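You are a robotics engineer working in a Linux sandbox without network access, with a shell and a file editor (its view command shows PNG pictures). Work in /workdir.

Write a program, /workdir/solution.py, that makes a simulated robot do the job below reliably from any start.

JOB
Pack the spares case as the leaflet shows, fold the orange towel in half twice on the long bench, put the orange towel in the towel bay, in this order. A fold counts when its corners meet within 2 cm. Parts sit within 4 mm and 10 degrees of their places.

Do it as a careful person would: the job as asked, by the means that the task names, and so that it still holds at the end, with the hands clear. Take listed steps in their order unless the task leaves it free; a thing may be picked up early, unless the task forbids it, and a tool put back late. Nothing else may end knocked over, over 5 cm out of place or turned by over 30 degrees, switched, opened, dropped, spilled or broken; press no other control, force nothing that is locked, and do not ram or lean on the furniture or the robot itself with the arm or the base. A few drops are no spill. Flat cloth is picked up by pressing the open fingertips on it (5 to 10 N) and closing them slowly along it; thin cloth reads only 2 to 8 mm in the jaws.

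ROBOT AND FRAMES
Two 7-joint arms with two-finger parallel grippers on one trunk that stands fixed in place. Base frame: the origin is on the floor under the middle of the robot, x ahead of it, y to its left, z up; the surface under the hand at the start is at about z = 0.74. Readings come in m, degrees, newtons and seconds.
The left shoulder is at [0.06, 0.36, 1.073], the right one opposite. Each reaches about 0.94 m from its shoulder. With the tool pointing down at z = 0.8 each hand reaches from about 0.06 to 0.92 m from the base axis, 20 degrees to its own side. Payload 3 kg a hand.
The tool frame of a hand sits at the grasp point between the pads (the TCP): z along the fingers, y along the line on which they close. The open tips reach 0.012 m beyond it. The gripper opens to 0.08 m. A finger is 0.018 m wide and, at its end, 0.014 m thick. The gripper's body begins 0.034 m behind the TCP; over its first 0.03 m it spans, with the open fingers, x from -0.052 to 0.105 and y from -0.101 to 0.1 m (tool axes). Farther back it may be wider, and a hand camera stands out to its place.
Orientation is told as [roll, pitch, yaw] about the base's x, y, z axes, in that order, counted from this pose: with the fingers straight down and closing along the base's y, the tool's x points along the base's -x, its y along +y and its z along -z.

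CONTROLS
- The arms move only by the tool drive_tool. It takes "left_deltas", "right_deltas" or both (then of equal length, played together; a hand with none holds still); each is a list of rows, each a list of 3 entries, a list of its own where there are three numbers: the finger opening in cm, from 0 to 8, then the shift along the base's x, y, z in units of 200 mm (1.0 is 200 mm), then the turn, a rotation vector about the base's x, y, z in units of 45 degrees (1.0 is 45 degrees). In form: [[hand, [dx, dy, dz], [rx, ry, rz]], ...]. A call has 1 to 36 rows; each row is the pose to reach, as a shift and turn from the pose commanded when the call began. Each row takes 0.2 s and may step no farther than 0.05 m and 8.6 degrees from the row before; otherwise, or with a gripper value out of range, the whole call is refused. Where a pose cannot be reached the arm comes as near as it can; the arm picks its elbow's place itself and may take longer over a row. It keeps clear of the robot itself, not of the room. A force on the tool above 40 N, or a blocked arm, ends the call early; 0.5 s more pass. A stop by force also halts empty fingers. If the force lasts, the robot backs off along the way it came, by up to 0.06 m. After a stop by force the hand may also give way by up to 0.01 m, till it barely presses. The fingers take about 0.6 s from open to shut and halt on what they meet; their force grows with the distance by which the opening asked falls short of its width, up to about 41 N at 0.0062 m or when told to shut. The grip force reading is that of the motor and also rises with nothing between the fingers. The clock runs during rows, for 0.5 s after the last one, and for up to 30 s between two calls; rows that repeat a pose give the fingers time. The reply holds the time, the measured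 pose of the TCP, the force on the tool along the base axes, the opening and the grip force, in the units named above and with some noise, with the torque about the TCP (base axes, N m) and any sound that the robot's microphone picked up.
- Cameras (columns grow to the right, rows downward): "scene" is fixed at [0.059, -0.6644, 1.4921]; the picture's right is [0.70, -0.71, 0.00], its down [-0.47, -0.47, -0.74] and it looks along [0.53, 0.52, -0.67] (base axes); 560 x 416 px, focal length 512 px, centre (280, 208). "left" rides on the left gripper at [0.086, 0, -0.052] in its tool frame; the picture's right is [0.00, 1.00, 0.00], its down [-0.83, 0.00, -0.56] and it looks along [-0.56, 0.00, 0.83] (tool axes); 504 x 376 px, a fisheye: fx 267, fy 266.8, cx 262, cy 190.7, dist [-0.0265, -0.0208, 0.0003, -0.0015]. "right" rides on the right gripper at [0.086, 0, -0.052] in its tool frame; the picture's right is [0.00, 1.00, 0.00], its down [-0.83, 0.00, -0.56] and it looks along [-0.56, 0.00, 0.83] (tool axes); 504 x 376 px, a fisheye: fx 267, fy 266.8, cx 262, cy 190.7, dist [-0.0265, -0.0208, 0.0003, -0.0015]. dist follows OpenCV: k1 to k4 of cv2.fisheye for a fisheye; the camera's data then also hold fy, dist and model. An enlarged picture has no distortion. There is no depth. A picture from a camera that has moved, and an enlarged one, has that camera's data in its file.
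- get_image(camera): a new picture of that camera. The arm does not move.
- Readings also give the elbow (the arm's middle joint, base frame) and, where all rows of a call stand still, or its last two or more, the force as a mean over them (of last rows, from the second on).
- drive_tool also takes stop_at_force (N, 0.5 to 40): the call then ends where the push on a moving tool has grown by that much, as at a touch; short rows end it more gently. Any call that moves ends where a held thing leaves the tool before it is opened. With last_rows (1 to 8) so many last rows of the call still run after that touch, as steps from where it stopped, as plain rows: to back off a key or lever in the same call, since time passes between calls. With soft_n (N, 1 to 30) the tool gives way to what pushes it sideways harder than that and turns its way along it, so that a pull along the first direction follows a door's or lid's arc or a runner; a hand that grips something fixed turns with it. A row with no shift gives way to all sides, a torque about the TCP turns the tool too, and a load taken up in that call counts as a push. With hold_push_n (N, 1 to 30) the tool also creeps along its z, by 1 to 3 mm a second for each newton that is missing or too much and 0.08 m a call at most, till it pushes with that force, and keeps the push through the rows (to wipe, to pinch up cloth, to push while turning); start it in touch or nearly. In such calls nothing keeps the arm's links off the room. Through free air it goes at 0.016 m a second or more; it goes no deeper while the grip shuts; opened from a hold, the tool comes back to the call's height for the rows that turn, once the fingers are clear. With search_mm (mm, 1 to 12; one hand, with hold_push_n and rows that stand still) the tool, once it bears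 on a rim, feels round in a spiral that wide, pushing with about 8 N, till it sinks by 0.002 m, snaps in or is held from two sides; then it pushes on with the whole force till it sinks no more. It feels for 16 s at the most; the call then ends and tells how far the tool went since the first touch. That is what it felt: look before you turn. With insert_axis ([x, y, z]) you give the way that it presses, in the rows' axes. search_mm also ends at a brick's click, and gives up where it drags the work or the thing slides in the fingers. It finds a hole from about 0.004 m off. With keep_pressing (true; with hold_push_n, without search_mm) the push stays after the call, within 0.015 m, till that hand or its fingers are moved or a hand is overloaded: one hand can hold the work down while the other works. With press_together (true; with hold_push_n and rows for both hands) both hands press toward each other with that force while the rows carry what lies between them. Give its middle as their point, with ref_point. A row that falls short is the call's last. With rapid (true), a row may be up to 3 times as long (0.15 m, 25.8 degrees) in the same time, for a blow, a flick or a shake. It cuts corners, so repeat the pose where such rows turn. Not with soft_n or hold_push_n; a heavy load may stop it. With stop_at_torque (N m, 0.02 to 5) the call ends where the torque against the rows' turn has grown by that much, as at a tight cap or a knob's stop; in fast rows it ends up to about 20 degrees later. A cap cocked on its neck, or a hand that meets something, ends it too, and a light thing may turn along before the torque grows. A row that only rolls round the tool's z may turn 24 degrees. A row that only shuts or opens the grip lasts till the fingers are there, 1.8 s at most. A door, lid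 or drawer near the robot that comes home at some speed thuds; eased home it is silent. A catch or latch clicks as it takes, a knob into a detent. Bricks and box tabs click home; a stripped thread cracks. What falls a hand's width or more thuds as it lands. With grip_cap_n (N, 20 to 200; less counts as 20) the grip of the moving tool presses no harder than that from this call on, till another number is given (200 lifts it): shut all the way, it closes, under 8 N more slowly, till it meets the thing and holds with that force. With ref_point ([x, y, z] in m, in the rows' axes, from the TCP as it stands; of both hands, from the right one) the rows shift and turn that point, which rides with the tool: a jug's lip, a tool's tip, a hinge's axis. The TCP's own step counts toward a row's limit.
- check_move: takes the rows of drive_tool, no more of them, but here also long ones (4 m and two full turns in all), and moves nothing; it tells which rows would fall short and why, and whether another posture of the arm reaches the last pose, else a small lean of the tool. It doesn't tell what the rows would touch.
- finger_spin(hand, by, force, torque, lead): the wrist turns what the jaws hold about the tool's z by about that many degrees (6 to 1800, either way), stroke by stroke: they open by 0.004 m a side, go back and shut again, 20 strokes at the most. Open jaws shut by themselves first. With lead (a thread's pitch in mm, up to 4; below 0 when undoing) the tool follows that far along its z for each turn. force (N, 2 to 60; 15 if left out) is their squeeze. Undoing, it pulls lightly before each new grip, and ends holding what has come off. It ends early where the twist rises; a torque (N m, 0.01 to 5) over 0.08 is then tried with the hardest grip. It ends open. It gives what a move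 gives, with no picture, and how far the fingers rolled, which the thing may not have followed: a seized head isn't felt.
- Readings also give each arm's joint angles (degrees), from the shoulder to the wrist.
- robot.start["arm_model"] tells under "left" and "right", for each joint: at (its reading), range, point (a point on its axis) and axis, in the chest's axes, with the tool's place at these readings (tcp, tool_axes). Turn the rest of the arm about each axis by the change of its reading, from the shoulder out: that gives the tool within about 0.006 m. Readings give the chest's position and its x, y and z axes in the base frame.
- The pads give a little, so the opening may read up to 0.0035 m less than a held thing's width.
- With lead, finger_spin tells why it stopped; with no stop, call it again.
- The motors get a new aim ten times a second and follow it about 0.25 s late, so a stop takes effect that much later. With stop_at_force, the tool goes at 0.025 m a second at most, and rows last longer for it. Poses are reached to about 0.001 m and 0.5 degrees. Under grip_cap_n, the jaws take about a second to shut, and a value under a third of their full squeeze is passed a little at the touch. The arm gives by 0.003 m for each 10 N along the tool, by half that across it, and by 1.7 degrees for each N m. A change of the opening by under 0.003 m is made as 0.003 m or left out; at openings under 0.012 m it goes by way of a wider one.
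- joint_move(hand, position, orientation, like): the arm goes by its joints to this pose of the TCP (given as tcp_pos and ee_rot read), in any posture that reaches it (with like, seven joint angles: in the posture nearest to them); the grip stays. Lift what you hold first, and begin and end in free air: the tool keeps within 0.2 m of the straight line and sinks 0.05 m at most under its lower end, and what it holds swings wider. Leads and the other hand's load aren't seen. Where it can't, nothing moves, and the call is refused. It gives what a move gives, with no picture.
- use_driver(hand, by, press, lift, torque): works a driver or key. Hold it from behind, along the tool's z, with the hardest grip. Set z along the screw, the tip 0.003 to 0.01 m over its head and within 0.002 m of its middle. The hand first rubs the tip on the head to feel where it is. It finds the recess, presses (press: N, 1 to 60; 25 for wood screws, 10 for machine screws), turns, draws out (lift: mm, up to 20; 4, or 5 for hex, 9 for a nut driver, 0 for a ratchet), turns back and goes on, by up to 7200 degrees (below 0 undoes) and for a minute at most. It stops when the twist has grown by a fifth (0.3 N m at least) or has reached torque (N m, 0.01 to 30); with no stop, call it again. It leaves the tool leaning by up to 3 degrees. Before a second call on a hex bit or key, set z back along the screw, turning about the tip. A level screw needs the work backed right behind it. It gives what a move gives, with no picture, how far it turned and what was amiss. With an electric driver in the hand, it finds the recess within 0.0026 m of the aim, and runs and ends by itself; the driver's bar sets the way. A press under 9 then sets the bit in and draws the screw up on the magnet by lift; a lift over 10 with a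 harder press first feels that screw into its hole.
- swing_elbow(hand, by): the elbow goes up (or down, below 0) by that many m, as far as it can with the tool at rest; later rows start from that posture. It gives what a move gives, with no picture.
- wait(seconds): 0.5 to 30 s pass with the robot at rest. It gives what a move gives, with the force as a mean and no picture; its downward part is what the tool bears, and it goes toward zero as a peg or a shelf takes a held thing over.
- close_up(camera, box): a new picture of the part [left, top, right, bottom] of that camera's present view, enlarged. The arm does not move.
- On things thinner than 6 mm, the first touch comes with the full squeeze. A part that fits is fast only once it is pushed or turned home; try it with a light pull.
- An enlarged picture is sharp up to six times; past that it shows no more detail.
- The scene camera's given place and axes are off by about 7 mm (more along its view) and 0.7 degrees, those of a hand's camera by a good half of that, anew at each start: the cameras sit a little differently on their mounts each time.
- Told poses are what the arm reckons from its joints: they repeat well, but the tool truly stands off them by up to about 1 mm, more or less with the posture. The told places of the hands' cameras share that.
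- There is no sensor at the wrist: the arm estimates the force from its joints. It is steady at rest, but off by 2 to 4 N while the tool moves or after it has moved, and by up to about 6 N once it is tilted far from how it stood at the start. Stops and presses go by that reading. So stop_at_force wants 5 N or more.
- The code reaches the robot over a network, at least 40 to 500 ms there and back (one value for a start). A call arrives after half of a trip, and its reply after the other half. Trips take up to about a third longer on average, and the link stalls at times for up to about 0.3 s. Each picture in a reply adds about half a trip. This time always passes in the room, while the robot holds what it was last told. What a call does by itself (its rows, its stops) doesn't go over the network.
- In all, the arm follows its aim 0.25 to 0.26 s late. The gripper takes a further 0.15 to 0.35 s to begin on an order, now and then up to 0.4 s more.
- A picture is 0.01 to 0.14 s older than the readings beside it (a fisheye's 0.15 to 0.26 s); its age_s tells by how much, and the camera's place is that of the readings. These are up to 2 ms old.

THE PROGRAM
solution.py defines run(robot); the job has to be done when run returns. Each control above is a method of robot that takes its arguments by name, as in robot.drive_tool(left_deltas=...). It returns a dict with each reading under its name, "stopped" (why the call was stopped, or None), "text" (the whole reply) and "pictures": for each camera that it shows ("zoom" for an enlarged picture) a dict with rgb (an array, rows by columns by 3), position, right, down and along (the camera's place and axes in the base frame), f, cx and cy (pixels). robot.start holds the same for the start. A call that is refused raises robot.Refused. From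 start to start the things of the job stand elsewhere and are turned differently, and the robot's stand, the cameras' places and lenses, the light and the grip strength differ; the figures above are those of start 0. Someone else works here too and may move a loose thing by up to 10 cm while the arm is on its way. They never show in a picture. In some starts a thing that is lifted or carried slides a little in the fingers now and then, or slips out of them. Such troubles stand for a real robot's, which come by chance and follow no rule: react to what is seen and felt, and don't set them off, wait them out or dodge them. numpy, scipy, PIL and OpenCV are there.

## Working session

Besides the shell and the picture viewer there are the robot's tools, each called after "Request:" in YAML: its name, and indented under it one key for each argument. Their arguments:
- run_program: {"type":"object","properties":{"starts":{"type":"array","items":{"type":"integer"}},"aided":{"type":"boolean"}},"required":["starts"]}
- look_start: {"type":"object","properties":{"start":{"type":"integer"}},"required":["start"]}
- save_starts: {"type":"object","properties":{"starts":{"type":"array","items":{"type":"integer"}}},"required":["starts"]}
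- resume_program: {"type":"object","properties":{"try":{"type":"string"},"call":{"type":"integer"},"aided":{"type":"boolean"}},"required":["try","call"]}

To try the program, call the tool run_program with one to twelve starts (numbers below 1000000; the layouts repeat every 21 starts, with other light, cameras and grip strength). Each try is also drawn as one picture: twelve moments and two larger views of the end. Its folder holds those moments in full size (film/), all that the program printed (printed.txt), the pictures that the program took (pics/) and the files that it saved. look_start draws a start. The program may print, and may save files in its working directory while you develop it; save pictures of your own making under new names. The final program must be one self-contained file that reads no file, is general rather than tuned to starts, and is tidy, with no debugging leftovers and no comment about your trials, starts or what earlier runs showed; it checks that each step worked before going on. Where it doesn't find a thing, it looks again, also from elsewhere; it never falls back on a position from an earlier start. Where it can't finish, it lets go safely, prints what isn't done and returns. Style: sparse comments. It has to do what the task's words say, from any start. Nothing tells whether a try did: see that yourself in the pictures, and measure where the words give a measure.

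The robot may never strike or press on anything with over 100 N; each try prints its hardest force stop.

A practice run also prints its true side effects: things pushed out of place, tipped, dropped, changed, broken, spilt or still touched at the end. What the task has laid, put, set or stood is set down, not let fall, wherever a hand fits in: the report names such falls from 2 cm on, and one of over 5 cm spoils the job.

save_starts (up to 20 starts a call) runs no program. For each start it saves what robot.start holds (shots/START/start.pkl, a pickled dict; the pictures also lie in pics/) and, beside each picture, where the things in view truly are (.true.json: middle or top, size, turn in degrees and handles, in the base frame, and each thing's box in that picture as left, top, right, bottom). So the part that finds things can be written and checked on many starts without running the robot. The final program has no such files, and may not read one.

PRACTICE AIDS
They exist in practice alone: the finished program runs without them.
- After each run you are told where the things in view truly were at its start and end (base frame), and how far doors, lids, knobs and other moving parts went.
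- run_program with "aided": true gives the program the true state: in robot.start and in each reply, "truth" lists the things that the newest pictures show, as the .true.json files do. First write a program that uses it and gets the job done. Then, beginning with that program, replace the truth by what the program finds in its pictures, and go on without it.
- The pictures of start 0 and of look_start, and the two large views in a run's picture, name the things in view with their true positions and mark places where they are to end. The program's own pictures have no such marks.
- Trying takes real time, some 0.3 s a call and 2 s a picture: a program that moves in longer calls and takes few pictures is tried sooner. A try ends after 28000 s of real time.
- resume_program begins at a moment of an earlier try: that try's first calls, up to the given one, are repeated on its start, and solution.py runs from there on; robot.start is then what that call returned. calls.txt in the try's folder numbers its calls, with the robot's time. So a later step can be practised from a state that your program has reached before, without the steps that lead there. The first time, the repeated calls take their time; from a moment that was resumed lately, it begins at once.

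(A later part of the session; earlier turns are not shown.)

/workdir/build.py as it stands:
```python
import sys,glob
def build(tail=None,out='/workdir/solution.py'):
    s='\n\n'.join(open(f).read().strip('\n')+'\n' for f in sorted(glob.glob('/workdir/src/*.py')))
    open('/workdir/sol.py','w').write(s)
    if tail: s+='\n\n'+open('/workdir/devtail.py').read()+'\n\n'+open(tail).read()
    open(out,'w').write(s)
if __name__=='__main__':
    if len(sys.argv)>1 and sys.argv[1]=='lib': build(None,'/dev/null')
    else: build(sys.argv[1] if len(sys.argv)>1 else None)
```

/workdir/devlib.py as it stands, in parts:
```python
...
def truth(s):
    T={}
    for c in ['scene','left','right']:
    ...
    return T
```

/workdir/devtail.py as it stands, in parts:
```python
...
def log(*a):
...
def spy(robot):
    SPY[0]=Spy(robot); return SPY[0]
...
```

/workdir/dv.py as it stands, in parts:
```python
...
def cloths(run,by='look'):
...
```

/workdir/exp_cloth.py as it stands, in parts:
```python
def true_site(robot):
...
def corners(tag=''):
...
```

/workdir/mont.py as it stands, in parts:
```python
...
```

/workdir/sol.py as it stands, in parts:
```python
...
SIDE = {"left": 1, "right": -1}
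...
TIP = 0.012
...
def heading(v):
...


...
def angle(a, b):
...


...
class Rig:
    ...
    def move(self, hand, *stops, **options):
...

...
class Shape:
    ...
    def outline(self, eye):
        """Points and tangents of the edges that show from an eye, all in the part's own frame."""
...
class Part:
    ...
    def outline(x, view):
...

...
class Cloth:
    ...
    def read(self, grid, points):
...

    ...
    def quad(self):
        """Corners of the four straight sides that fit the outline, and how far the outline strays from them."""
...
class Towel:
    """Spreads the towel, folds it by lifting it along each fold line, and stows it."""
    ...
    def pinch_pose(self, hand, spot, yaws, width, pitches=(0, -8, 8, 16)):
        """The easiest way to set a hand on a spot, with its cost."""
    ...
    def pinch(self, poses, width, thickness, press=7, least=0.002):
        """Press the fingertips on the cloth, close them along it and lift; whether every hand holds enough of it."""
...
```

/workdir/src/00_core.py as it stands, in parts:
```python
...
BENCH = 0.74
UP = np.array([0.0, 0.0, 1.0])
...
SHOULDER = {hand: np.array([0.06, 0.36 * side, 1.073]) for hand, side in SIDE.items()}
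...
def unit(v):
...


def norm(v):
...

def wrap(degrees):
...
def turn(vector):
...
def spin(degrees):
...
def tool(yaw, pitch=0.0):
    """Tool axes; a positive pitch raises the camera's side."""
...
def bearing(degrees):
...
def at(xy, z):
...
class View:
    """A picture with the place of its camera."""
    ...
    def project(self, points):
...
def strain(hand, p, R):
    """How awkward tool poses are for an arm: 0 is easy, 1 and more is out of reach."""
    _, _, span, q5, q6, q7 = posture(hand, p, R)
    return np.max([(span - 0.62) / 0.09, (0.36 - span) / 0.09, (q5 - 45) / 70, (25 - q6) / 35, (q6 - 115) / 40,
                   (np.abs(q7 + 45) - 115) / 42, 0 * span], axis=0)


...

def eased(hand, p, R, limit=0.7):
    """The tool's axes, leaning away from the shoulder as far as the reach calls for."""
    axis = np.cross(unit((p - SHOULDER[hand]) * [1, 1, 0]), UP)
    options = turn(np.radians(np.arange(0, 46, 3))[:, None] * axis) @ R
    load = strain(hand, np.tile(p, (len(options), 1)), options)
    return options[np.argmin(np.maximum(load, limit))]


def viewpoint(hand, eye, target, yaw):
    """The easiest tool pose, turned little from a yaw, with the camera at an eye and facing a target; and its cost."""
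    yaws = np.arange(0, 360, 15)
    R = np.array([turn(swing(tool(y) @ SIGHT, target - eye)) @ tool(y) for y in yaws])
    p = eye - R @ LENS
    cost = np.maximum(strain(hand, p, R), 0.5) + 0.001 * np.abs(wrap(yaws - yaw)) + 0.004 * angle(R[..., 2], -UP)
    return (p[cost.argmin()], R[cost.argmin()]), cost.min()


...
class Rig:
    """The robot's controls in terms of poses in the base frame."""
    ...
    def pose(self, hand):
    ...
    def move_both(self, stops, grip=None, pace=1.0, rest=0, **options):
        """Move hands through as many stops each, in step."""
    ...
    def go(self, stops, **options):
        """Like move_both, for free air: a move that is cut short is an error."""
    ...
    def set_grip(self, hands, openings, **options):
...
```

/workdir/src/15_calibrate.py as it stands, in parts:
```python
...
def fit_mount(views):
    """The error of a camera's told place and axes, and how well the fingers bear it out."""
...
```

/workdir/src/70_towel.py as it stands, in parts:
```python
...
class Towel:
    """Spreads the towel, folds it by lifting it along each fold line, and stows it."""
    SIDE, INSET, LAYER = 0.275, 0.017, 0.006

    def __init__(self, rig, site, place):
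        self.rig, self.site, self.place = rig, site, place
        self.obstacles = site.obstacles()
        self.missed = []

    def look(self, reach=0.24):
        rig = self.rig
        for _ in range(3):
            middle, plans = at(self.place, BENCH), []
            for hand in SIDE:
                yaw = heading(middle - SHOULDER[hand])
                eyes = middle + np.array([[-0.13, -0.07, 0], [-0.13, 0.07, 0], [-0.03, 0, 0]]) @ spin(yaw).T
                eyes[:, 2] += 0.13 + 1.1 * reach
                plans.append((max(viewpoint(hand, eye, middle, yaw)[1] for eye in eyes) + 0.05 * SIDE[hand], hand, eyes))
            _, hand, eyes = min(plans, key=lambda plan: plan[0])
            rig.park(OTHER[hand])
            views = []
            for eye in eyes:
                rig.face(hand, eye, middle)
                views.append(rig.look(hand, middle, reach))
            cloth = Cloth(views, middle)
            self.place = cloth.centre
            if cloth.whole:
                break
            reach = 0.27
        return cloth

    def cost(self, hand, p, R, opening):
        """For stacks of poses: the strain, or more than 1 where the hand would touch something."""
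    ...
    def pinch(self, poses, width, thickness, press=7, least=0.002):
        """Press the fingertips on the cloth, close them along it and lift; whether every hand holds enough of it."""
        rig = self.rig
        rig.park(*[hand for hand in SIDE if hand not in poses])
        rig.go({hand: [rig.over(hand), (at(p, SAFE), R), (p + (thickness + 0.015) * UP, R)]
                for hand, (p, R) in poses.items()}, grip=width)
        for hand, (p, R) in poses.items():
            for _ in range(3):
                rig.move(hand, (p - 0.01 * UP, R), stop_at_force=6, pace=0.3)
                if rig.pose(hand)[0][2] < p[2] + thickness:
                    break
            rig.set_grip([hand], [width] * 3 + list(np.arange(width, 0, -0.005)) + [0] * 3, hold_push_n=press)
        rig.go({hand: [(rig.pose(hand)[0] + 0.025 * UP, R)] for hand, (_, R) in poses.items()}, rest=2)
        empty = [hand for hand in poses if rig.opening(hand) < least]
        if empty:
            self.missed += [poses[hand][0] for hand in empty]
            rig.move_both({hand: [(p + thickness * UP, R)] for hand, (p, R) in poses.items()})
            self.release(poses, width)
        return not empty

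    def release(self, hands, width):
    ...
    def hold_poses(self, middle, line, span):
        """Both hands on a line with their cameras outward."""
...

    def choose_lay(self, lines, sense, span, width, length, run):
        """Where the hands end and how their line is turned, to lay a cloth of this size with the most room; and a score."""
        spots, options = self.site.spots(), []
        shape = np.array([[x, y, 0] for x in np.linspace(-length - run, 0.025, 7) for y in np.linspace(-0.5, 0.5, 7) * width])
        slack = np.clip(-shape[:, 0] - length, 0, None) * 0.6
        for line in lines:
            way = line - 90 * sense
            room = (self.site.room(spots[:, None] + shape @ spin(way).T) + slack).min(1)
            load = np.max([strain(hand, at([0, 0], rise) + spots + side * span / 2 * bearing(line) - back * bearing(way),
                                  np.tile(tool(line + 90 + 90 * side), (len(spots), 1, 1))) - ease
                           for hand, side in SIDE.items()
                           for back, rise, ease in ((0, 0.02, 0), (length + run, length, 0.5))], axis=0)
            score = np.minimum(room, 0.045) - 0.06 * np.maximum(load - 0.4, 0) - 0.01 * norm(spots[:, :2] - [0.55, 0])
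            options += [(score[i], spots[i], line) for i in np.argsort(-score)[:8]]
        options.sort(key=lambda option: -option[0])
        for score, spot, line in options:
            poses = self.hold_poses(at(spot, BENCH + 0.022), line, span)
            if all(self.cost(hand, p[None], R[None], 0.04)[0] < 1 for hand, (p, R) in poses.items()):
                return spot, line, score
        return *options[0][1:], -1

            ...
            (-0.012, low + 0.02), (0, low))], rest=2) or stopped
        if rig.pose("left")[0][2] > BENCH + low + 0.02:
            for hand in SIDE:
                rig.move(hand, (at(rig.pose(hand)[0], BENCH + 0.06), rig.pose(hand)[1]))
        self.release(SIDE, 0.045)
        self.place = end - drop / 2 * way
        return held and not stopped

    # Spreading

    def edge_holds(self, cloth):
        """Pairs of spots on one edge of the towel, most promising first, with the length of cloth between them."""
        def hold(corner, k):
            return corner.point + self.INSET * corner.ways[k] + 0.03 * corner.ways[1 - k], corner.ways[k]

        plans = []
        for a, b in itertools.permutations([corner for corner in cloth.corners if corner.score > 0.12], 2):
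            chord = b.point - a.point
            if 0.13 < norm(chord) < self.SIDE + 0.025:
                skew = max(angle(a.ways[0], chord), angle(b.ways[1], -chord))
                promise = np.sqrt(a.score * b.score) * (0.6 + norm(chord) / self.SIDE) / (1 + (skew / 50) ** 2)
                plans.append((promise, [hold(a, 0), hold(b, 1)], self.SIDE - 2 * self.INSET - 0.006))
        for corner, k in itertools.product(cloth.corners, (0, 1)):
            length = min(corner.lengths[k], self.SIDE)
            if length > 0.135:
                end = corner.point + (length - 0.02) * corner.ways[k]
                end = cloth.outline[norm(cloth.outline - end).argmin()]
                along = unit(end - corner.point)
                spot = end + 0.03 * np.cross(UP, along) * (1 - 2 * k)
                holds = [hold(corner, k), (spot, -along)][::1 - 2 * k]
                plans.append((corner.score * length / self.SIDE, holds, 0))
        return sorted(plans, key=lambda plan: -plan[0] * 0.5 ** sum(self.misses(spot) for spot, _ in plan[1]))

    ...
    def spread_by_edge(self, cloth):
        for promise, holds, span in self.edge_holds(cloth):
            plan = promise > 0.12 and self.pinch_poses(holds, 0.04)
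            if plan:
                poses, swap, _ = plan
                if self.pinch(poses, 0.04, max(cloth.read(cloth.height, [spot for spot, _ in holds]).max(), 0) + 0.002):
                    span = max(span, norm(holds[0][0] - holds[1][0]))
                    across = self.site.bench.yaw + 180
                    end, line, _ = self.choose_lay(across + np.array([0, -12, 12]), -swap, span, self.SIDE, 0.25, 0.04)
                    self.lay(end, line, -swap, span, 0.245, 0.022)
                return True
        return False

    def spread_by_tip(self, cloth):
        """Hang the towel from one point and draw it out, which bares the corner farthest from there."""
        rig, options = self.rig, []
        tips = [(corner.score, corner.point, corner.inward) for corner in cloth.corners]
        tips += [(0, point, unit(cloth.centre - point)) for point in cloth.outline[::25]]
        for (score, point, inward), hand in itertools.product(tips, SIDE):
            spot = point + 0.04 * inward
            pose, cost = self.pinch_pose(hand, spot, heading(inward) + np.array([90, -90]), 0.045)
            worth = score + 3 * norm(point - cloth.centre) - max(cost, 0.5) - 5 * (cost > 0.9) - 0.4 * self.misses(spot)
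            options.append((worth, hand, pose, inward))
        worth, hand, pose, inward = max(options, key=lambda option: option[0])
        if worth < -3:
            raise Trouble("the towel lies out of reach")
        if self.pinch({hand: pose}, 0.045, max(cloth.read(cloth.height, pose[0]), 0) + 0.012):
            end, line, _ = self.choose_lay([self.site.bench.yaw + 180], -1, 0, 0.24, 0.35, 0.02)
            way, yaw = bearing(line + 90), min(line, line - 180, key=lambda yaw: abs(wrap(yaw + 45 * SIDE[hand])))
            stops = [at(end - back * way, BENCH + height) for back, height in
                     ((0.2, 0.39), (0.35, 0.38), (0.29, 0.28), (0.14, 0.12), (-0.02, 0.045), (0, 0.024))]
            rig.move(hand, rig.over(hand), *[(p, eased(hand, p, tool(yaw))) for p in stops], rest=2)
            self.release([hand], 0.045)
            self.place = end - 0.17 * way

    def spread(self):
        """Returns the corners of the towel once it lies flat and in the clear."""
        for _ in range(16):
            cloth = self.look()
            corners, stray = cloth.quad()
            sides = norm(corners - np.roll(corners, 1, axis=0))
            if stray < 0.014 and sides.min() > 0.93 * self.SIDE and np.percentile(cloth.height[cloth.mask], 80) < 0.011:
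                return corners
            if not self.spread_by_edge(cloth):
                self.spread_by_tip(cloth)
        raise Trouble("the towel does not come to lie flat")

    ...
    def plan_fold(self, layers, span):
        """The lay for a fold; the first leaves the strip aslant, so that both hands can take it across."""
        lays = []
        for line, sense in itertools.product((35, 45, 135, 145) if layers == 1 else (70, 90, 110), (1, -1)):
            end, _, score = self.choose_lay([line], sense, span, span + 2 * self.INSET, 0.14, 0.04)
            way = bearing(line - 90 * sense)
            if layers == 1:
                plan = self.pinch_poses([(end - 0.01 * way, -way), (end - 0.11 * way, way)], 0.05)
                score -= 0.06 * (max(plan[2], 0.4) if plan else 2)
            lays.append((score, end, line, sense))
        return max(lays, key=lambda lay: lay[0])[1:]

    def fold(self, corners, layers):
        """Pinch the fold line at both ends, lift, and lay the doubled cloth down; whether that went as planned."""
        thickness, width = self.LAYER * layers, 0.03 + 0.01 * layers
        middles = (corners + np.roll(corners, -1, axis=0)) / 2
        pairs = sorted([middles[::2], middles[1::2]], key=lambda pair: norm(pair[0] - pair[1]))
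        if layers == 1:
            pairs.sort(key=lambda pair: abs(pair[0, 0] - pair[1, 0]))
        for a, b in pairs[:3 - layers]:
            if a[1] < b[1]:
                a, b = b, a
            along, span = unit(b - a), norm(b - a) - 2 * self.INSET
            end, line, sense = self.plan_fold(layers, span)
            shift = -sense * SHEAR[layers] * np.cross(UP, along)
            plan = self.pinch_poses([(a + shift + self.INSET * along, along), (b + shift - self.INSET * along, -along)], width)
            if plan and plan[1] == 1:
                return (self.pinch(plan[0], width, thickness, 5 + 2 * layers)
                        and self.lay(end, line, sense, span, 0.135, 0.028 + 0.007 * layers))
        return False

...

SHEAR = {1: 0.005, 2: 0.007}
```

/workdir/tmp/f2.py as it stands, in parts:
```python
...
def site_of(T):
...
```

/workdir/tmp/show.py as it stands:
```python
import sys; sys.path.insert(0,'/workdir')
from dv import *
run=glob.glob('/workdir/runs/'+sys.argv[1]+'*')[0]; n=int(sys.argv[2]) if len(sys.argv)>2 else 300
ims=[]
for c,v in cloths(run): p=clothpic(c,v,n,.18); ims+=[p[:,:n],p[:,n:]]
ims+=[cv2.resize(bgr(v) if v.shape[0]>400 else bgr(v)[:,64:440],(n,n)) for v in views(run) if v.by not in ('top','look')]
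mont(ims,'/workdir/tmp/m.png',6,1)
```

```bash
cd /workdir; grep -E "^(6[5-9]|70|71|13[7-9]|140) " runs/021_start17/drive.txt | cut -c1-420; grep -E "^\[(59|85)\] look" runs/021_start17/log.txt | cut -c1-150; python3 tmp/show.py 021_start17 250
```

```text
65 160.8 [('l', 3, [0.6628, -0.0844, 0.781], [0.1, -7.9, -130.9], [0.2, -1.0, -0.1], 0.0042, 10.2, [29.2, 59.2, 8.4, 70.2, 0.8, 51.7, -97.9]), ('r', 3, [0.5753, -0.1633, 0.7791], [0.1, -7.7, 43.1], [-2.4, -0.5, -1.5], 0.0046, 42.1, [-6.2, 33.2, 22.4, 128.4, -30.6, 15.9, -1.8])] {}  
66 165.3 [('l', 17, [0.3495, -0.0712, 1.0302], [-0.2, -9.9, -90.0], [-0.2, -2.2, 0.3], 0.004, 9.9, [14.7, -7.2, 39.6, 133.6, 14.9, 45.0, -45.6]), ('r', 17, [0.3497, -0.1891, 1.0302], [-0.4, -10.1, 89.6], [-1.5, -1.2, 0.1], 0.0044, 41.6, [-2.0, -43.6, 28.6, 160.8, 33.7, 59.7, -86.9])] {}  
67 167.6 [('l', 19, [0.3509, -0.0724, 1.0102], [0.1, -10.2, -90.1], [-0.9, -1.2, 2.4], 0.004, 10.4, [-4.9, -7.3, 59.4, 134.7, 18.2, 42.0, -48.2]), ('r', 19, [0.3504, -0.1869, 1.0136], [-23.4, -22.4, 96.8], [-0.6, -2.4, -1.2], 0.0044, 42.1, [-14.5, -67.6, 50.2, 173.5, 80.3, 57.7, -115.3])] {}  ['right hand out of reach, approached as far as the arm can: row 4 (row 4: joint 4 at its end (1 is at the shoulder); short by
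68 169.1 [('l', 5, [0.3545, -0.0844, 0.8943], [0.7, -11.7, -90.1], [-0.2, -2.1, 0.2], 0.0016, 0.0, [3.2, 17.0, 50.1, 137.8, -16.8, 22.1, -24.1])] {} stopped in row 5 (left hand): the force on the tool passed its limit at 40 N (the readings are from after the stop); the commanded pose is now the measured one 
69 170.4 [('r', 5, [0.3497, -0.1806, 0.9875], [-22.7, -22.2, 97.1], [-0.5, -1.4, -0.7], 0.004, 41.5, [-20.1, -71.8, 60.3, 173.7, 90.0, 63.6, -118.5])] {}  ['right hand out of reach, approached as far as the arm can: row 1 (row 1: joint 4 at its end (1 is at the shoulder); short by 0.025 m and 0.0 degrees)']
70 173.2 [('l', 6, [0.3539, -0.0839, 0.8956], [0.7, -11.7, -90.3], [-1.1, -0.8, 1.1], 0.045, 0.1, [3.0, 17.1, 50.3, 137.5, -16.5, 22.5, -24.6]), ('r', 6, [0.3497, -0.1805, 0.9874], [-22.7, -22.2, 97.1], [-0.6, -1.5, -0.4], 0.0452, 0.0, [-20.1, -71.8, 60.3, 173.7, 90.0, 63.6, -118.4])] {}  
71 174.1 [('l', 1, [0.3539, -0.0839, 0.8991], [0.7, -11.7, -90.3], [0.2, -1.7, -0.5], 0.045, 0.1, [2.4, 16.6, 51.0, 137.6, -15.6, 22.9, -25.2]), ('r', 1, [0.3497, -0.1806, 0.9874], [-22.7, -22.2, 97.1], [-0.5, -1.4, -0.4], 0.0452, 0.0, [-20.1, -71.8, 60.3, 173.7, 90.0, 63.6, -118.4])] {}  
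137 349.3 [('l', 3, [0.5559, -0.0214, 0.757], [0.2, 0.0, -79.1], [-0.3, -1.2, 2.2], 0.04, 0.1, [57.2, 44.3, -19.5, 106.9, 25.2, 32.9, -57.6])] {'stop_at_force': 6} stopped in row 3 (left hand): the force on the tool changed by as much as was asked; the commanded pose now lies on the row's line, as far along as the tool got 
138 353.3 [('l', 14, [0.556, -0.0216, 0.7564], [0.0, -0.2, -78.8], [-0.6, -1.3, 6.5], 0.004, 42.1, [56.9, 44.3, -19.2, 106.9, 25.3, 32.8, -57.5])] {'hold_push_n': 7}  
139 355.2 [('r', 3, [0.6042, -0.2659, 0.7571], [0.1, 0.3, 101.2], [-0.6, 0.1, 1.7], 0.0396, 0.0, [40.9, 38.9, -27.8, 122.0, 38.1, 27.9, -117.3])] {'stop_at_force': 6} stopped in row 3 (right hand): the force on the tool changed by as much as was asked; the commanded pose now lies on the row's line, as far along as the tool got 
140 359.4 [('r', 14, [0.6051, -0.2652, 0.7566], [-0.2, -0.1, 101.2], [-0.2, 0.2, 7.6], 0.0, 32.4, [40.3, 38.9, -27.1, 121.9, 38.3, 27.5, -117.6])] {'hold_push_n': 7}  
[59] look [[0.45, -0.066, 0.743], [0.324, -0.099, 0.743], [0.465, -0.145, 0.743], [0.688, -0.096, 0.748]] xy [0.0804 0.1302 0.1483 0.2283 0.2399 0.364
[85] look [[0.313, -0.139, 0.743], [0.289, -0.206, 0.727], [0.428, -0.241, 0.746], [0.417, -0.178, 0.743]] xy [0.064  0.0712 0.1111 0.131  0.1433 0.15
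```

View /workdir/tmp/m.png

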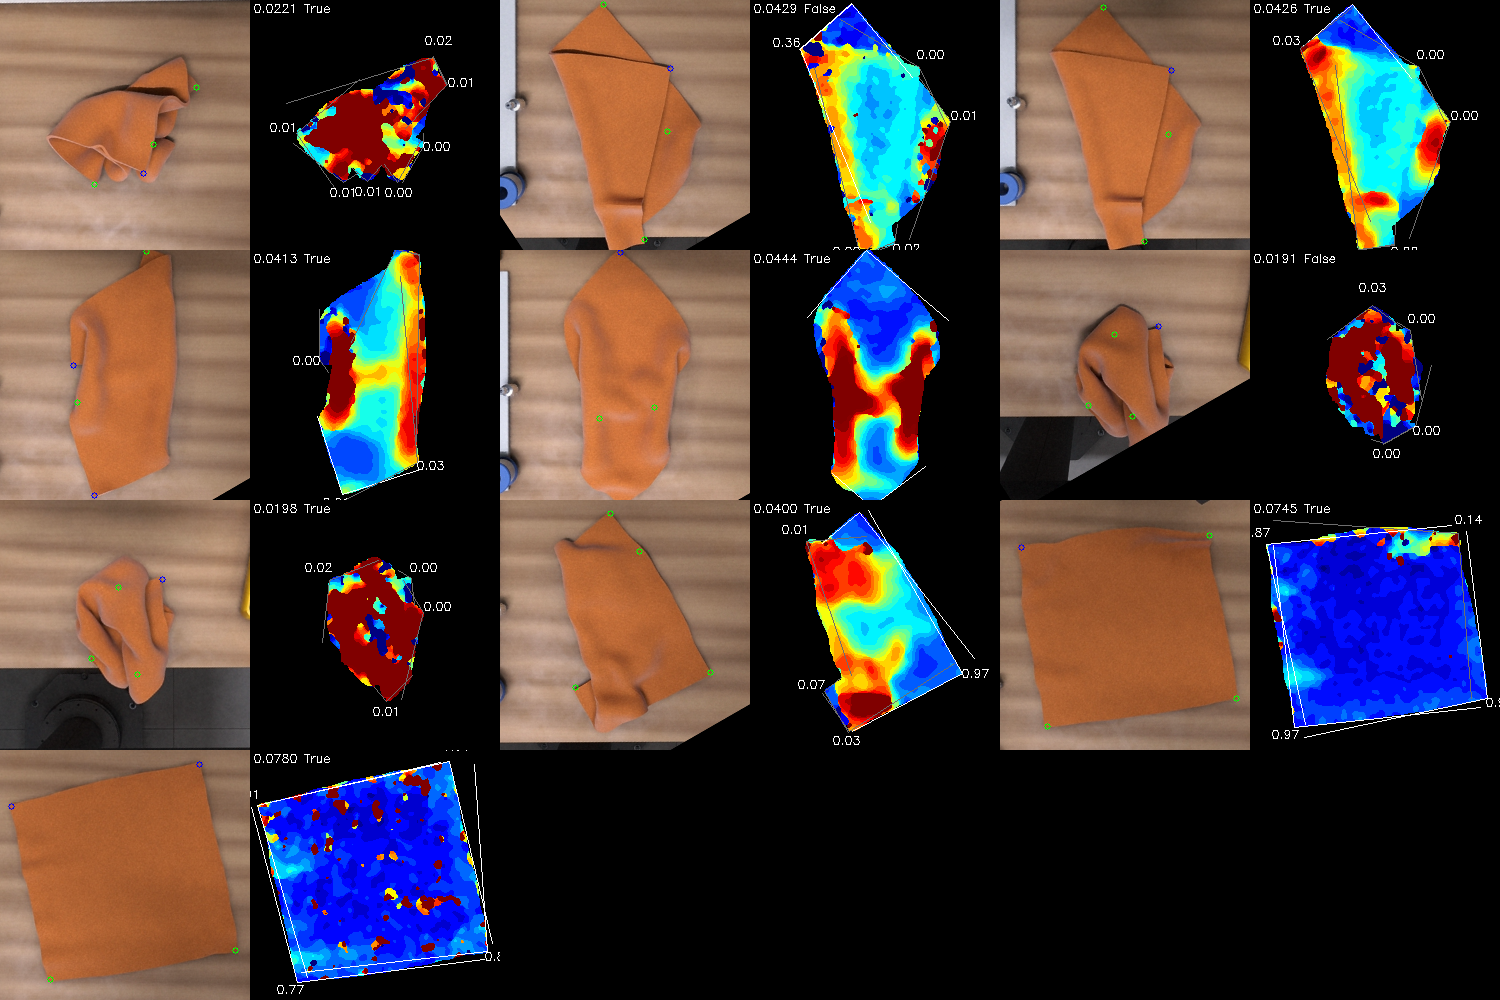

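```bash
cd /workdir/tmp; cat > f4.py <<'E'
from f2 import *
T=truth(17); site=site_of(T); tw=Towel(None,site,None)
C=cloths('021_start17')
for i in (2,3,4):
    c,v=C[i]; print(i,c.centre,np.array(v.truth['orange towel']['own_corners'])[:,:2].tolist())
    for k in c.corners:
        spot=k.point+.04*k.inward
        print('  ',k.point[:2],round(k.score,2),round(angle(*k.ways)),np.round(k.lengths,2),c.read(c.height,spot).round(3),[round(tw.pinch_pose(h,spot,heading(k.inward)+np.array([90,-90]),.045)[1],2) for h in SIDE])
print(C[-1][1].truth['orange towel']['own_corners'],C[-1][0].quad())
E
python3 f4.py
```

```text
2 [ 0.465 -0.093  0.74 ] [[0.542, -0.158], [0.635, -0.062], [0.451, -0.155], [0.296, -0.121]]
   [ 0.47  -0.201] 0.0 124 [0.08 0.18] 0.01 [np.float64(0.0), np.float64(0.4)]
   [ 0.548 -0.157] 0.0 145 [0.13 0.09] 0.011 [np.float64(0.0), np.float64(0.2)]
   [ 0.639 -0.06 ] 0.81 88 [0.1  0.14] 0.004 [np.float64(0.0), np.float64(0.0)]
   [0.575 0.015] 0.03 106 [0.27 0.1 ] 0.026 [np.float64(0.0), np.float64(0.0)]
   [ 0.284 -0.069] 0.1 88 [0.05 0.27] 0.016 [np.float64(0.18), np.float64(0.35)]
   [ 0.291 -0.12 ] 0.28 99 [0.03 0.05] 0.016 [np.float64(0.18), np.float64(0.43)]
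3 [ 0.511 -0.134  0.74 ] [[0.525, -0.059], [0.342, -0.091], [0.471, -0.065], [0.69, -0.165]]
   [ 0.684 -0.199] 0.04 102 [0.04 0.27] 0.018 [np.float64(1.09), np.float64(0.0)]
   [ 0.694 -0.164] 0.07 97 [0.15 0.04] 0.022 [np.float64(0.9), np.float64(0.32)]
   [ 0.532 -0.054] 0.0 144 [0.02 0.07] 0.036 [np.float64(0.0), np.float64(0.08)]
   [ 0.338 -0.087] 0.91 90 [0.12 0.12] 0.006 [np.float64(0.06), np.float64(0.53)]
   [ 0.384 -0.196] 0.03 112 [0.27 0.12] 0.015 [np.float64(0.0), np.float64(0.29)]
4 [ 0.513 -0.103  0.74 ] [[0.45, -0.066], [0.324, -0.099], [0.465, -0.145], [0.688, -0.096]]
   [ 0.694 -0.091] 0.8 90 [0.13 0.16] 0.006 [np.float64(0.54), np.float64(0.0)]
   [ 0.322 -0.098] 0.38 101 [0.1  0.07] 0.015 [np.float64(0.09), np.float64(0.25)]
[[0.423, -0.037, 0.743], [0.466, -0.305, 0.744], [0.734, -0.252, 0.746], [0.674, 0.018, 0.747]] (array([[ 0.415, -0.034,  0.74 ],
       [ 0.462, -0.313,  0.74 ],
       [ 0.742, -0.252,  0.74 ],
       [ 0.68 ,  0.023,  0.74 ]]), np.float64(0.007017604009294329))
```

```bash
cd /workdir; python3 - <<'E'
s=open('src/00_core.py').read()
s=s.replace("(0.36 - span) / 0.09,","(0.4 - span) / 0.1,")
a=s.index('def eased('); b=s.index('def viewpoint(')
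s=s[:a]+'''def leaning(hand, p, R, degrees):
    """Tool axes with the fingers leaning away from the shoulder, which stretches the reach."""
    axis = np.cross(unit((p - SHOULDER[hand]) * [1, 1, 0]), UP)
    return turn(np.radians(degrees) * axis) @ R


def eased(hand, p, R, limit=0.7):
    """The tool's axes, leaning no more than the reach calls for."""
    leans = np.array(sorted(range(-24, 40, 3), key=abs))
    options = leaning(hand, p, R, leans[:, None])
    load = strain(hand, np.tile(p, (len(options), 1)), options)
    return options[np.argmin(np.maximum(load, limit) + 0.003 * np.abs(leans))]


'''+s[b:]
open('src/00_core.py','w').write(s)

s=open('src/15_calibrate.py').read()
s+='''

def calibrate(rig):
    views = {hand: [] for hand in SIDE}
    for opening in (0.08, 0.045, 0.01):
        rig.set_grip(SIDE, [opening] * 4)
        for hand in SIDE:
            p, R = rig.pose(hand)
            views[hand].append(rig.look(hand, p - 0.008 * R[:, 2], opening / 2 + 0.028))
    rig.set_grip(SIDE, [0.08] * 3)
    for hand in SIDE:
        rig.mount[hand], _ = fit_mount(views[hand])
'''
open('src/15_calibrate.py','w').write(s)

s=open('src/70_towel.py').read()
s=s.replace("SIDE, INSET, LAYER = 0.275, 0.017, 0.006","SIDE, INSET, LAYER = 0.275, 0.02, 0.006")
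a=s.index('    def choose_lay('); b=s.index('    # Spreading')
s=s[:a]+'''    def choose_lay(self, lines, sense, span, width, length, run, hands=SIDE):
        """Where the hands end and how their line is turned, to lay a cloth of this size with the most room; and a score."""
        spots, options = self.site.spots(), []
        shape = np.array([[x, y, 0] for x in np.linspace(-length - run, 0.025, 7) for y in np.linspace(-0.5, 0.5, 7) * width])
        slack = np.clip(-shape[:, 0] - length, 0, None) * 0.6
        for line in lines:
            way, load = line - 90 * sense, 0
            room = (self.site.room(spots[:, None] + shape @ spin(way).T) + slack).min(1)
            for hand, (back, rise, leans) in itertools.product(hands, ((0, 0.02, [0]), (length + run, length, [-12, 0, 20]))):
                p = spots + rise * UP + SIDE[hand] * span / 2 * bearing(line) - back * bearing(way)
                R = tool(line + 90 + 90 * SIDE[hand])
                load = np.maximum(load, np.min([strain(hand, p, leaning(hand, p, R, by)) for by in leans], axis=0))
            score = (np.minimum(room, 0.045) - 0.06 * np.maximum(load - 0.4, 0) - 0.3 * np.maximum(load - 0.8, 0)
                     - 0.01 * norm(spots[:, :2] - [0.55, 0]))
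            options += [(score[i], spots[i], line) for i in np.argsort(-score)[:8]]
        options.sort(key=lambda option: -option[0])
        for score, spot, line in options:
            poses = self.hold_poses(at(spot, BENCH + 0.022), line, span)
            if all(self.cost(hand, poses[hand][0][None], poses[hand][1][None], 0.04)[0] < 1 for hand in hands):
                return spot, line, score
        return *options[0][1:], -1

    def lay(self, end, line, sense, span, drop, low, run):
        """Lift the cloth between both hands and draw it out on the bench, sideways to their line."""
        rig = self.rig
        left, right = (rig.pose(hand)[0] for hand in SIDE)
        middle, line0, span0 = (left + right) / 2, heading(left - right), norm(left - right)
        way, top = bearing(line - 90 * sense), BENCH + drop + 0.045

        def through(stops, **options):
            poses = [self.hold_poses(*stop) for stop in stops]
            return rig.move_both({hand: [pose[hand] for pose in poses] for hand in SIDE}, **options)

        start, sweep = at(end - (drop + run) * way, top), wrap(line - 90) - wrap(line0 - 90)
        lifted = at(middle, BENCH + 0.65 * drop + 0.045)
        stops = [(lifted, line0, span0)] + [(at(lifted + t * (start - lifted), top), line0 + t * sweep, span0)
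                                            for t in np.linspace(0.2, 1, 5)]
        stopped = through(stops, rest=2)
        if not stopped and span > span0 + 0.004:
            through([(start, line, max(span - 0.015, span0)), (start, line, span)], stop_at_force=9, pace=0.4)
        span = norm(rig.pose("left")[0] - rig.pose("right")[0])
        stops = [(at(end - back * way, BENCH + height), line, span) for back, height in GLIDE(drop, run, low)]
        if through(stops, rest=2, pace=PACE):
            stopped = True
            through(stops[-2:])
        held = all(rig.opening(hand) > 0.002 for hand in SIDE)
        self.release(SIDE, 0.045)
        self.place = end - drop / 2 * way
        return held and not stopped

'''+s[b:]
s=s.replace('''        rig.go({hand: [(rig.pose(hand)[0] + 0.025 * UP, R)] for hand, (_, R) in poses.items()}, rest=2)''','''        rig.move_both({hand: [(rig.pose(hand)[0] + 0.025 * UP, R)] for hand, (_, R) in poses.items()}, rest=2)''')
s=s.replace("self.SIDE, 0.25, 0.04)\n                    self.lay(end, line, -swap, span, 0.245, 0.022)","self.SIDE, 0.245, 0.05)\n                    self.lay(end, line, -swap, span, 0.245, 0.022, 0.05)")
s=s.replace("self.SIDE - 2 * self.INSET - 0.006))","self.SIDE - 2 * self.INSET))")
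s=s.replace('''            end, line, _ = self.choose_lay([self.site.bench.yaw + 180], -1, 0, 0.24, 0.35, 0.02)
''','''            end, line, _ = self.choose_lay(self.site.bench.yaw + np.array([180, 165, 195]), -1, 0, 0.2, 0.35, 0, [hand])
''')
s=s.replace("span + 2 * self.INSET, 0.14, 0.04)","span + 2 * self.INSET, 0.135, RUN[layers])")
s=s.replace("self.lay(end, line, sense, span, 0.135, 0.028 + 0.007 * layers))","self.lay(end, line, sense, span, 0.135, LOW[layers], RUN[layers]))")
s=s.replace('''            if a[1] < b[1]:
                a, b = b, a
''','''            a, b = sorted((cloth.outline[norm(cloth.outline - end).argmin()] for end in (a, b)), key=lambda end: -end[1])
''')
s=s.replace('''    def fold(self, corners, layers):''','''    def fold(self, cloth, layers):''')
s=s.replace('''        middles = (corners + np.roll(corners, -1, axis=0)) / 2
''','''        corners, _ = cloth.quad()
        middles = (corners + np.roll(corners, -1, axis=0)) / 2
''')
s=s.replace('''"""Returns the corners of the towel once it lies flat and in the clear."""''','''"""Returns the towel's picture once it lies flat."""''').replace("                return corners\n","                return cloth\n")
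s=s.replace("SHEAR = {1: 0.005, 2: 0.007}","""SHEAR = {1: 0.007, 2: 0.009}
RUN = {1: 0.05, 2: 0.1}
LOW = {1: 0.035, 2: 0.042}
PACE = 1.0


def GLIDE(drop, run, low):
    return ((drop + run, drop + 0.02), (drop + run - 0.05, 0.72 * drop + 0.025), (0.68 * drop + run - 0.05, 0.58 * drop + 0.025),
            (-0.012, low + 0.02), (0, low))""")
open('src/70_towel.py','w').write(s)
E
cat > exp_t9.py <<'E'
exec(open('/workdir/exp_cloth.py').read())
def shot(robot,tag,P,half=60):
    d=robot.get_image(camera='scene')['pictures']['scene']; u,v=View(d).project(P).astype(int).tolist()
    z=robot.close_up(camera='scene',box=[u-half,v-half,u+half,v+half])['pictures']['zoom']; cv2.imwrite('s%03d.jpg'%robot.n,z['rgb'][:,:,::-1]); corners('mid '+tag)
def run(robot):
    robot=spy(robot); rig=Rig(robot); site=true_site(robot)
    tw=Towel(rig,site,np.array(robot.T['orange towel']['centre']))
    cloth=tw.look(.2)
    old=rig.move_both
    def mb(stops,**o):
        if len(stops)==2 and len(stops['left'])==5 and 'pace' in o:
            log('lay',TW[0])
            for k in range(5):
                r=old({h:stops[h][k:k+1] for h in stops},**o); shot(robot,str(k),(rig.pose('left')[0]+rig.pose('right')[0])/2*[1,1,0]+[0,0,.79])
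            return r
        return old(stops,**o)
    rig.move_both=mb
    TW=[0]; ol=tw.lay
    def lay(*a): TW[0]=a; return ol(*a)
    tw.lay=lay
    tw.fold(cloth,2); shot(robot,'end',tw.place); tw.look(.16)
E
python3 build.py exp_t9.py; grep -n "" runs/021_start9/calls.txt | sed -n '70,78p' | cut -c1-100
```

```text
70:70 218.1 s drive_tool
71:71 221.2 s drive_tool
72:72 221.4 s close_up
73:73 224.5 s drive_tool
74:74 224.8 s close_up
75:75 227.5 s drive_tool
76:76 227.7 s close_up
77:77 235.2 s drive_tool
78:78 237.5 s drive_tool
```

Request:
resume_program:
  try: "021_start9"
  call: 70
  aided: true

```text
start 9: the program crashed; ended at 231 s after 12 calls; force stops 0; side effects: none; picture: runs/022_start9/film.png
truly, at the start (base frame, m): yellow spares case middle [0.558, -0.391, 0.755], turned 151.0 degrees; green grease pot middle [0.566, 0.243, 0.764], turned -78.0 degrees; orange seal pot middle [0.381, 0.262, 0.768], turned 109.0 degrees; blue line spool middle [0.468, 0.208, 0.758], turned 162.0 degrees; teal defog bottle middle [0.602, 0.368, 0.782], turned -58.0 degrees; marker beacon middle [0.501, 0.358, 0.779], turned -4.0 degrees; black valve stopper middle [0.367, 0.369, 0.763], turned -6.0 degrees; brass valve insert middle [0.429, 0.359, 0.76], turned 31.0 degrees; pink mouthpiece middle [0.636, 0.189, 0.751], turned -3.0 degrees; purple torch battery middle [0.614, 0.323, 0.78], turned -50.0 degrees; inflator nipple middle [0.319, 0.325, 0.748], turned 18.0 degrees; orange towel middle [0.592, 0.026, 0.762], its own corners [[0.563, -0.016, 0.743], [0.512, 0.073, 0.743], [0.547, 0.085, 0.785], [0.673, -0.084, 0.743]], 29% lying open; long bench top [0.699, -0.54, 0.74], turned -90.0 degrees; towel bay top [0.519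, -0.463, 0.745], turned 151.0 degrees; spares board middle [0.498, 0.3, 0.748], turned -90.0 degrees
truly, at the end (base frame, m): yellow spares case middle [0.558, -0.391, 0.755], turned 151.0 degrees; green grease pot middle [0.566, 0.243, 0.764], turned -78.0 degrees; orange seal pot middle [0.381, 0.262, 0.768], turned 109.0 degrees; blue line spool middle [0.468, 0.208, 0.758], turned 162.0 degrees; teal defog bottle middle [0.602, 0.368, 0.782], turned -58.0 degrees; marker beacon middle [0.501, 0.358, 0.779], turned -4.0 degrees; black valve stopper middle [0.367, 0.369, 0.763], turned -6.0 degrees; brass valve insert middle [0.429, 0.359, 0.76], turned 31.0 degrees; pink mouthpiece middle [0.636, 0.189, 0.751], turned -3.0 degrees; purple torch battery middle [0.614, 0.323, 0.78], turned -50.0 degrees; inflator nipple middle [0.319, 0.325, 0.748], turned 18.0 degrees; orange towel middle [0.566, 0.0, 0.747], its own corners [[0.507, 0.136, 0.743], [0.515, 0.145, 0.755], [0.711, -0.05, 0.752], [0.704, -0.058, 0.743]], 53% lying open; long bench top [0.699, -0.54, 0.74], turned -90.0 degrees; towel bay top [0.519, -0.463, 0.745], turned 151.0 degrees; spares board middle [0.498, 0.3, 0.748], turned -90.0 degrees; spares leaflet middle [0.938, -0.09, 0.873], turned -83.0 degrees
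Traceback (most recent call last):
  File "solution.py", line 1250, in run
    tw.fold(cloth,2); shot(robot,'end',tw.place); tw.look(.16)
    ~~~~~~~^^^^^^^^^
  File "<string>", line 12, in g
  File "solution.py", line 1156, in fold
    end, line, sense = self.plan_fold(layers, span)
                       ~~~~~~~~~~~~~~^^^^^^^^^^^^^^
  File "solution.py", line 1137, in plan_fold
    end, _, score = self.choose_lay([line], sense, span, span + 2 * self.INSET, 0.135, RUN[layers])
                    ~~~~~~~~~~~~~~~^^^^^^^^^^^^^^^^^^^^^^^^^^^^^^^^^^^^^^^^^^^^^^^^^^^^^^^^^^^^^^^^
  File "solution.py", line 1014, in choose_lay
    for hand, (back, rise, leans) in itertools.product(hands, ((0, 0.02, [0]), (length + run, length, [-12, 0, 20]))):
                                     ~~~~~~~~~~~~~~~~~^^^^^^^^^^^^^^^^^^^^^^^^^^^^^^^^^^^^^^^^^^^^^^^^^^^^^^^^^^^^^^^
TypeError: 'float' object is not iterable
```

```bash
cd /workdir; sed -i 's/self\.SIDE/self.EDGE/g; s/    SIDE, INSET, LAYER/    EDGE, INSET, LAYER/' src/70_towel.py; python3 build.py exp_t9.py; cd tmp; cat > f5.py <<'E'
from f2 import *
import time
for s in (9,17,15,4):
  T=truth(s); site=site_of(T); tw=Towel(None,site,None); t=time.time()
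  print(tw.plan_fold(1,.235),tw.plan_fold(2,.1),tw.choose_lay(site.bench.yaw+np.array([180,168,192]),1,.11,.275,.245,.05),tw.choose_lay(site.bench.yaw+np.array([180,168,192]),-1,.235,.275,.245,.05),tw.choose_lay(site.bench.yaw + np.array([180, 165, 195]), -1, 0, 0.2, 0.35, 0, ['right']),round(time.time()-t,1))
E
python3 f5.py | sed -E 's/np.(float|int)64//g; s/array//g; s/([0-9]\.[0-9]{3})[0-9]+/\1/g; s/ +/ /g'
```

```text
(([0.54 , 0.035, 0.74 ]), 35, -1) (([0.555, 0.005, 0.74 ]), 90, -1) (([0.63 , 0.005, 0.74 ]), (90.0), (0.044)) (([0.525, 0.005, 0.74 ]), (90.0), (0.044)) (([0.45 , 0.005, 0.74 ]), (75.0), (0.043)) 1.2
(([ 0.555, -0.19 , 0.74 ]), 135, -1) (([ 0.54 , -0.055, 0.74 ]), 90, -1) (([ 0.69 , -0.115, 0.74 ]), (102.0), (0.033)) (([ 0.51, -0.16, 0.74]), (102.0), (0.043)) (([ 0.48, -0.1 , 0.74]), (75.0), (0.043)) 1.0
(([0.57 , 0.065, 0.74 ]), 45, -1) (([0.555, 0.005, 0.74 ]), 90, -1) (([0.66 , 0.095, 0.74 ]), (135.0), (-0.010)) (([ 0.495, -0.07 , 0.74 ]), (135.0), (-0.006)) (([ 0.495, -0.07 , 0.74 ]), (150.0), (-0.150)) 0.8
(([0.615, 0.14 , 0.74 ]), 35, -1) (([0.555, 0.035, 0.74 ]), 90, -1) (([0.66, 0.08, 0.74]), (90.0), (0.004)) (([0.48, 0.08, 0.74]), (90.0), (0.005)) (([0.375, 0.065, 0.74 ]), (90.0), (0.030)) 1.1
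```

Request:
resume_program:
  try: "021_start9"
  call: 70
  aided: true

```text
start 9: the program ran to its end; ended at 287 s after 45 calls; force stops 0; side effects: none; picture: runs/023_start9/film.png
truly, at the start (base frame, m): yellow spares case middle [0.558, -0.391, 0.755], turned 151.0 degrees; green grease pot middle [0.566, 0.243, 0.764], turned -78.0 degrees; orange seal pot middle [0.381, 0.262, 0.768], turned 109.0 degrees; blue line spool middle [0.468, 0.208, 0.758], turned 162.0 degrees; teal defog bottle middle [0.602, 0.368, 0.782], turned -58.0 degrees; marker beacon middle [0.501, 0.358, 0.779], turned -4.0 degrees; black valve stopper middle [0.367, 0.369, 0.763], turned -6.0 degrees; brass valve insert middle [0.429, 0.359, 0.76], turned 31.0 degrees; pink mouthpiece middle [0.636, 0.189, 0.751], turned -3.0 degrees; purple torch battery middle [0.614, 0.323, 0.78], turned -50.0 degrees; inflator nipple middle [0.319, 0.325, 0.748], turned 18.0 degrees; orange towel middle [0.592, 0.026, 0.762], its own corners [[0.563, -0.016, 0.743], [0.512, 0.073, 0.743], [0.547, 0.085, 0.785], [0.673, -0.084, 0.743]], 29% lying open; long bench top [0.699, -0.54, 0.74], turned -90.0 degrees; towel bay top [0.519, -0.463, 0.745], turned 151.0 degrees; spares board middle [0.498, 0.3, 0.748], turned -90.0 degrees
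truly, at the end (base frame, m): yellow spares case middle [0.558, -0.391, 0.755], turned 151.0 degrees; green grease pot middle [0.566, 0.243, 0.764], turned -78.0 degrees; orange seal pot middle [0.381, 0.262, 0.768], turned 109.0 degrees; blue line spool middle [0.468, 0.208, 0.758], turned 162.0 degrees; teal defog bottle middle [0.602, 0.368, 0.782], turned -58.0 degrees; marker beacon middle [0.501, 0.358, 0.779], turned -4.0 degrees; black valve stopper middle [0.367, 0.369, 0.763], turned -6.0 degrees; brass valve insert middle [0.429, 0.359, 0.76], turned 31.0 degrees; pink mouthpiece middle [0.636, 0.189, 0.751], turned -3.0 degrees; purple torch battery middle [0.614, 0.323, 0.78], turned -50.0 degrees; inflator nipple middle [0.319, 0.325, 0.748], turned 18.0 degrees; orange towel middle [0.572, -0.006, 0.754], its own corners [[0.659, 0.034, 0.743], [0.636, 0.05, 0.743], [0.634, 0.068, 0.758], [0.632, 0.054, 0.75]], 29% lying open; long bench top [0.699, -0.54, 0.74], turned -90.0 degrees; towel bay top [0.519, -0.463, 0.745], turned 151.0 degrees; spares leaflet middle [0.938, -0.09, 0.873], turned -83.0 degrees; spares board middle [0.498, 0.3, 0.748], turned -90.0 degrees
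```

```bash
cd /workdir; python3 tmp/fc.py 023; grep "look\|pinch" runs/023_start9/log.txt | cut -c1-200; python3 mont.py tmp/m.png 3 0.85 runs/023_start9/s0*.jpg
```

```text
23_start9 F2 90 -1 0 (-228 38 3) (-216 46 10) (-246 52 36) (-261 60 42) max 47 
23_start9 F2 90 -1 0 (-230 37 3) (-221 50 3) (-224 53 17) (-227 65 22) max 28 
23_start9 F2 90 -1 0 (-218 39 3) (-193 51 3) (-189 55 8) (-192 67 13) max 38 
23_start9 F2 90 -1 0 (-102 27 3) (-80 43 3) (-77 48 11) (-80 60 18) max 39 
23_start9 F2 90 -1 0 (-103 29 3) (-80 44 3) (-76 50 10) (-80 62 16) max 40 
23_start9 F2 90 -1 T (-103 29 3) (-80 45 3) (-76 49 10) (-78 63 18) max 42 
23_start9 F2 90 -1 T (-103 29 3) (-80 45 3) (-76 49 10) (-78 63 18) max 42 
[12] look [[0.507, 0.136, 0.743], [0.515, 0.145, 0.755], [0.711, -0.05, 0.752], [0.704, -0.058, 0.743]] xy [0.0106 0.012  0.2761 0.2765 0.2765 0.2774] 0.53
[18] pinch {'left': [0.614, 0.034, 0.758], 'right': [0.542, -0.039, 0.758]} True [0.0092, 0.0081]
[45] look [[0.659, 0.034, 0.743], [0.636, 0.05, 0.743], [0.634, 0.068, 0.758], [0.632, 0.054, 0.75]] xy [0.0057 0.0141 0.0181 0.028  0.0336 0.0422] 0.29
```

View /workdir/tmp/m.png

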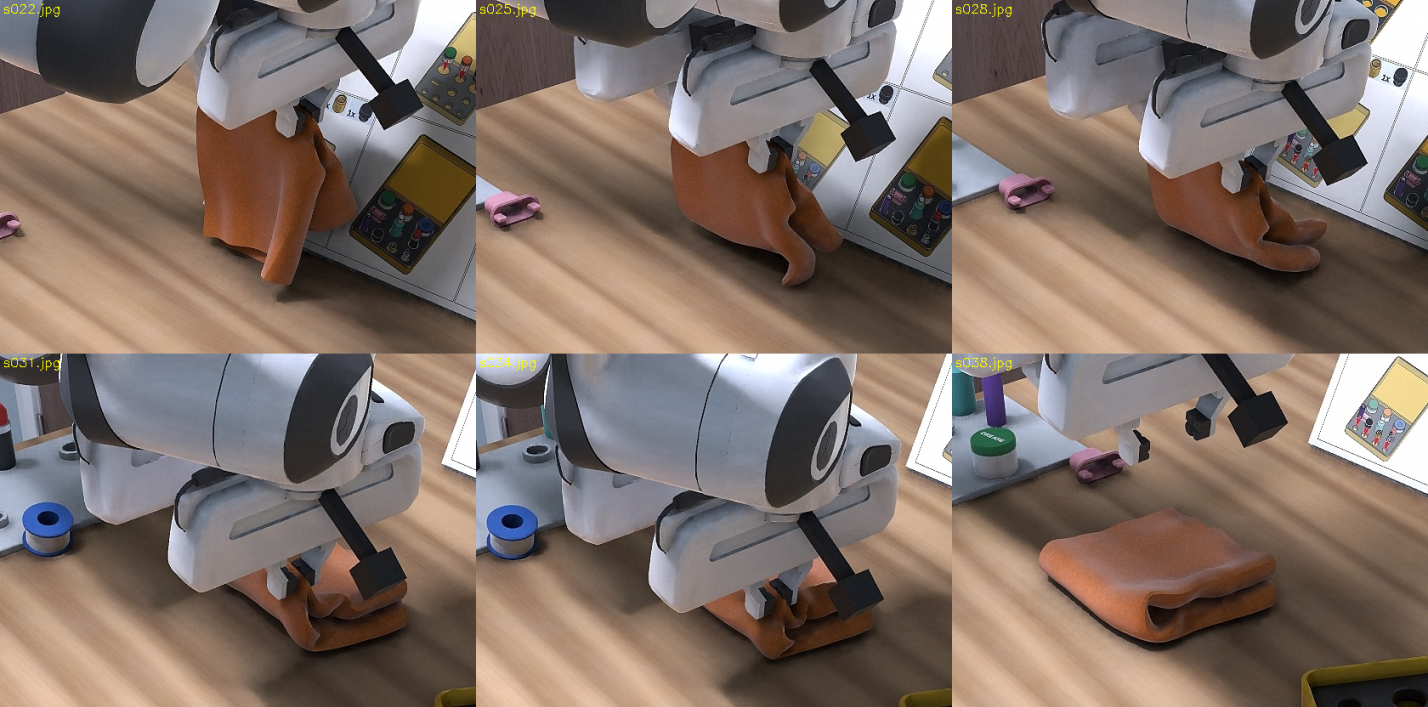

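```bash
cd /workdir; cat > exp_t10.py <<'E'
exec(open('/workdir/exp_cloth.py').read())
def shot(robot,tag,P,half=60):
    d=robot.get_image(camera='scene')['pictures']['scene']; u,v=View(d).project(P).astype(int).tolist()
    z=robot.close_up(camera='scene',box=[u-half,v-half,u+half,v+half])['pictures']['zoom']; cv2.imwrite('s%03d.jpg'%robot.n,z['rgb'][:,:,::-1])
    C=np.array(robot.T['orange towel']['own_corners']); print(tag,' '.join('(%d %d %d)'%tuple(q) for q in (C-FR[0])@FR[1]*1000),file=LOG,flush=True)
FR=[0,0]
P=dict(p0=-20,p1=45,w=.05,inset=.02,short=.03,low=.045,high=.105)
def run(robot):
    robot=spy(robot); rig=Rig(robot); site=true_site(robot)
    tw=Towel(rig,site,np.array(robot.T['orange towel']['centre']))
    cloth=tw.look(.2); q,_=cloth.quad(); m=(q+np.roll(q,-1,0))/2
    a,b=max([m[::2],m[1::2]],key=lambda p: norm(p[0]-p[1]))
    if a[1]<b[1]: a,b=b,a
    f=unit(b-a); yaw=heading(f); hand='right'; FR[:]=b,spin(yaw); shot(robot,'before',cloth.centre)
    R=tool(yaw,P['p0']); p=at(a+P['inset']*f,BENCH+.006)-TIP*R[:,2]
    tw.pinch({hand:(p,R)},P['w'],.012,9)
    e=at(b-P['short']*f,BENCH+P['low']); s=rig.pose(hand)[0]; stops=[]
    for t in np.linspace(0,1,7)[1:]:
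        u=(1-np.cos(np.pi*t))/2*.6+.4*t; x=s+u*(e-s); x[2]+=(BENCH+P['high']-(s[2]+e[2])/2)*np.sin(np.pi*t)
        stops.append((x,tool(yaw,P['p0']+t*(P['p1']-P['p0']))))
    for k in (0,2,4):
        log(rig.move(hand,*stops[k:k+2],rest=1)); shot(robot,k,cloth.centre+.04*UP)
    rig.set_grip([hand],list(np.linspace(.012,.08,6))+[.08]*2); shot(robot,'open',cloth.centre+.04*UP)
    p,R=rig.pose(hand); rig.move(hand,(p-.1*R[:,2],R),(at(p,.95),tool(yaw))); shot(robot,'end',cloth.centre+.04*UP)
E
python3 build.py exp_t10.py
```

```text
(no output)
```

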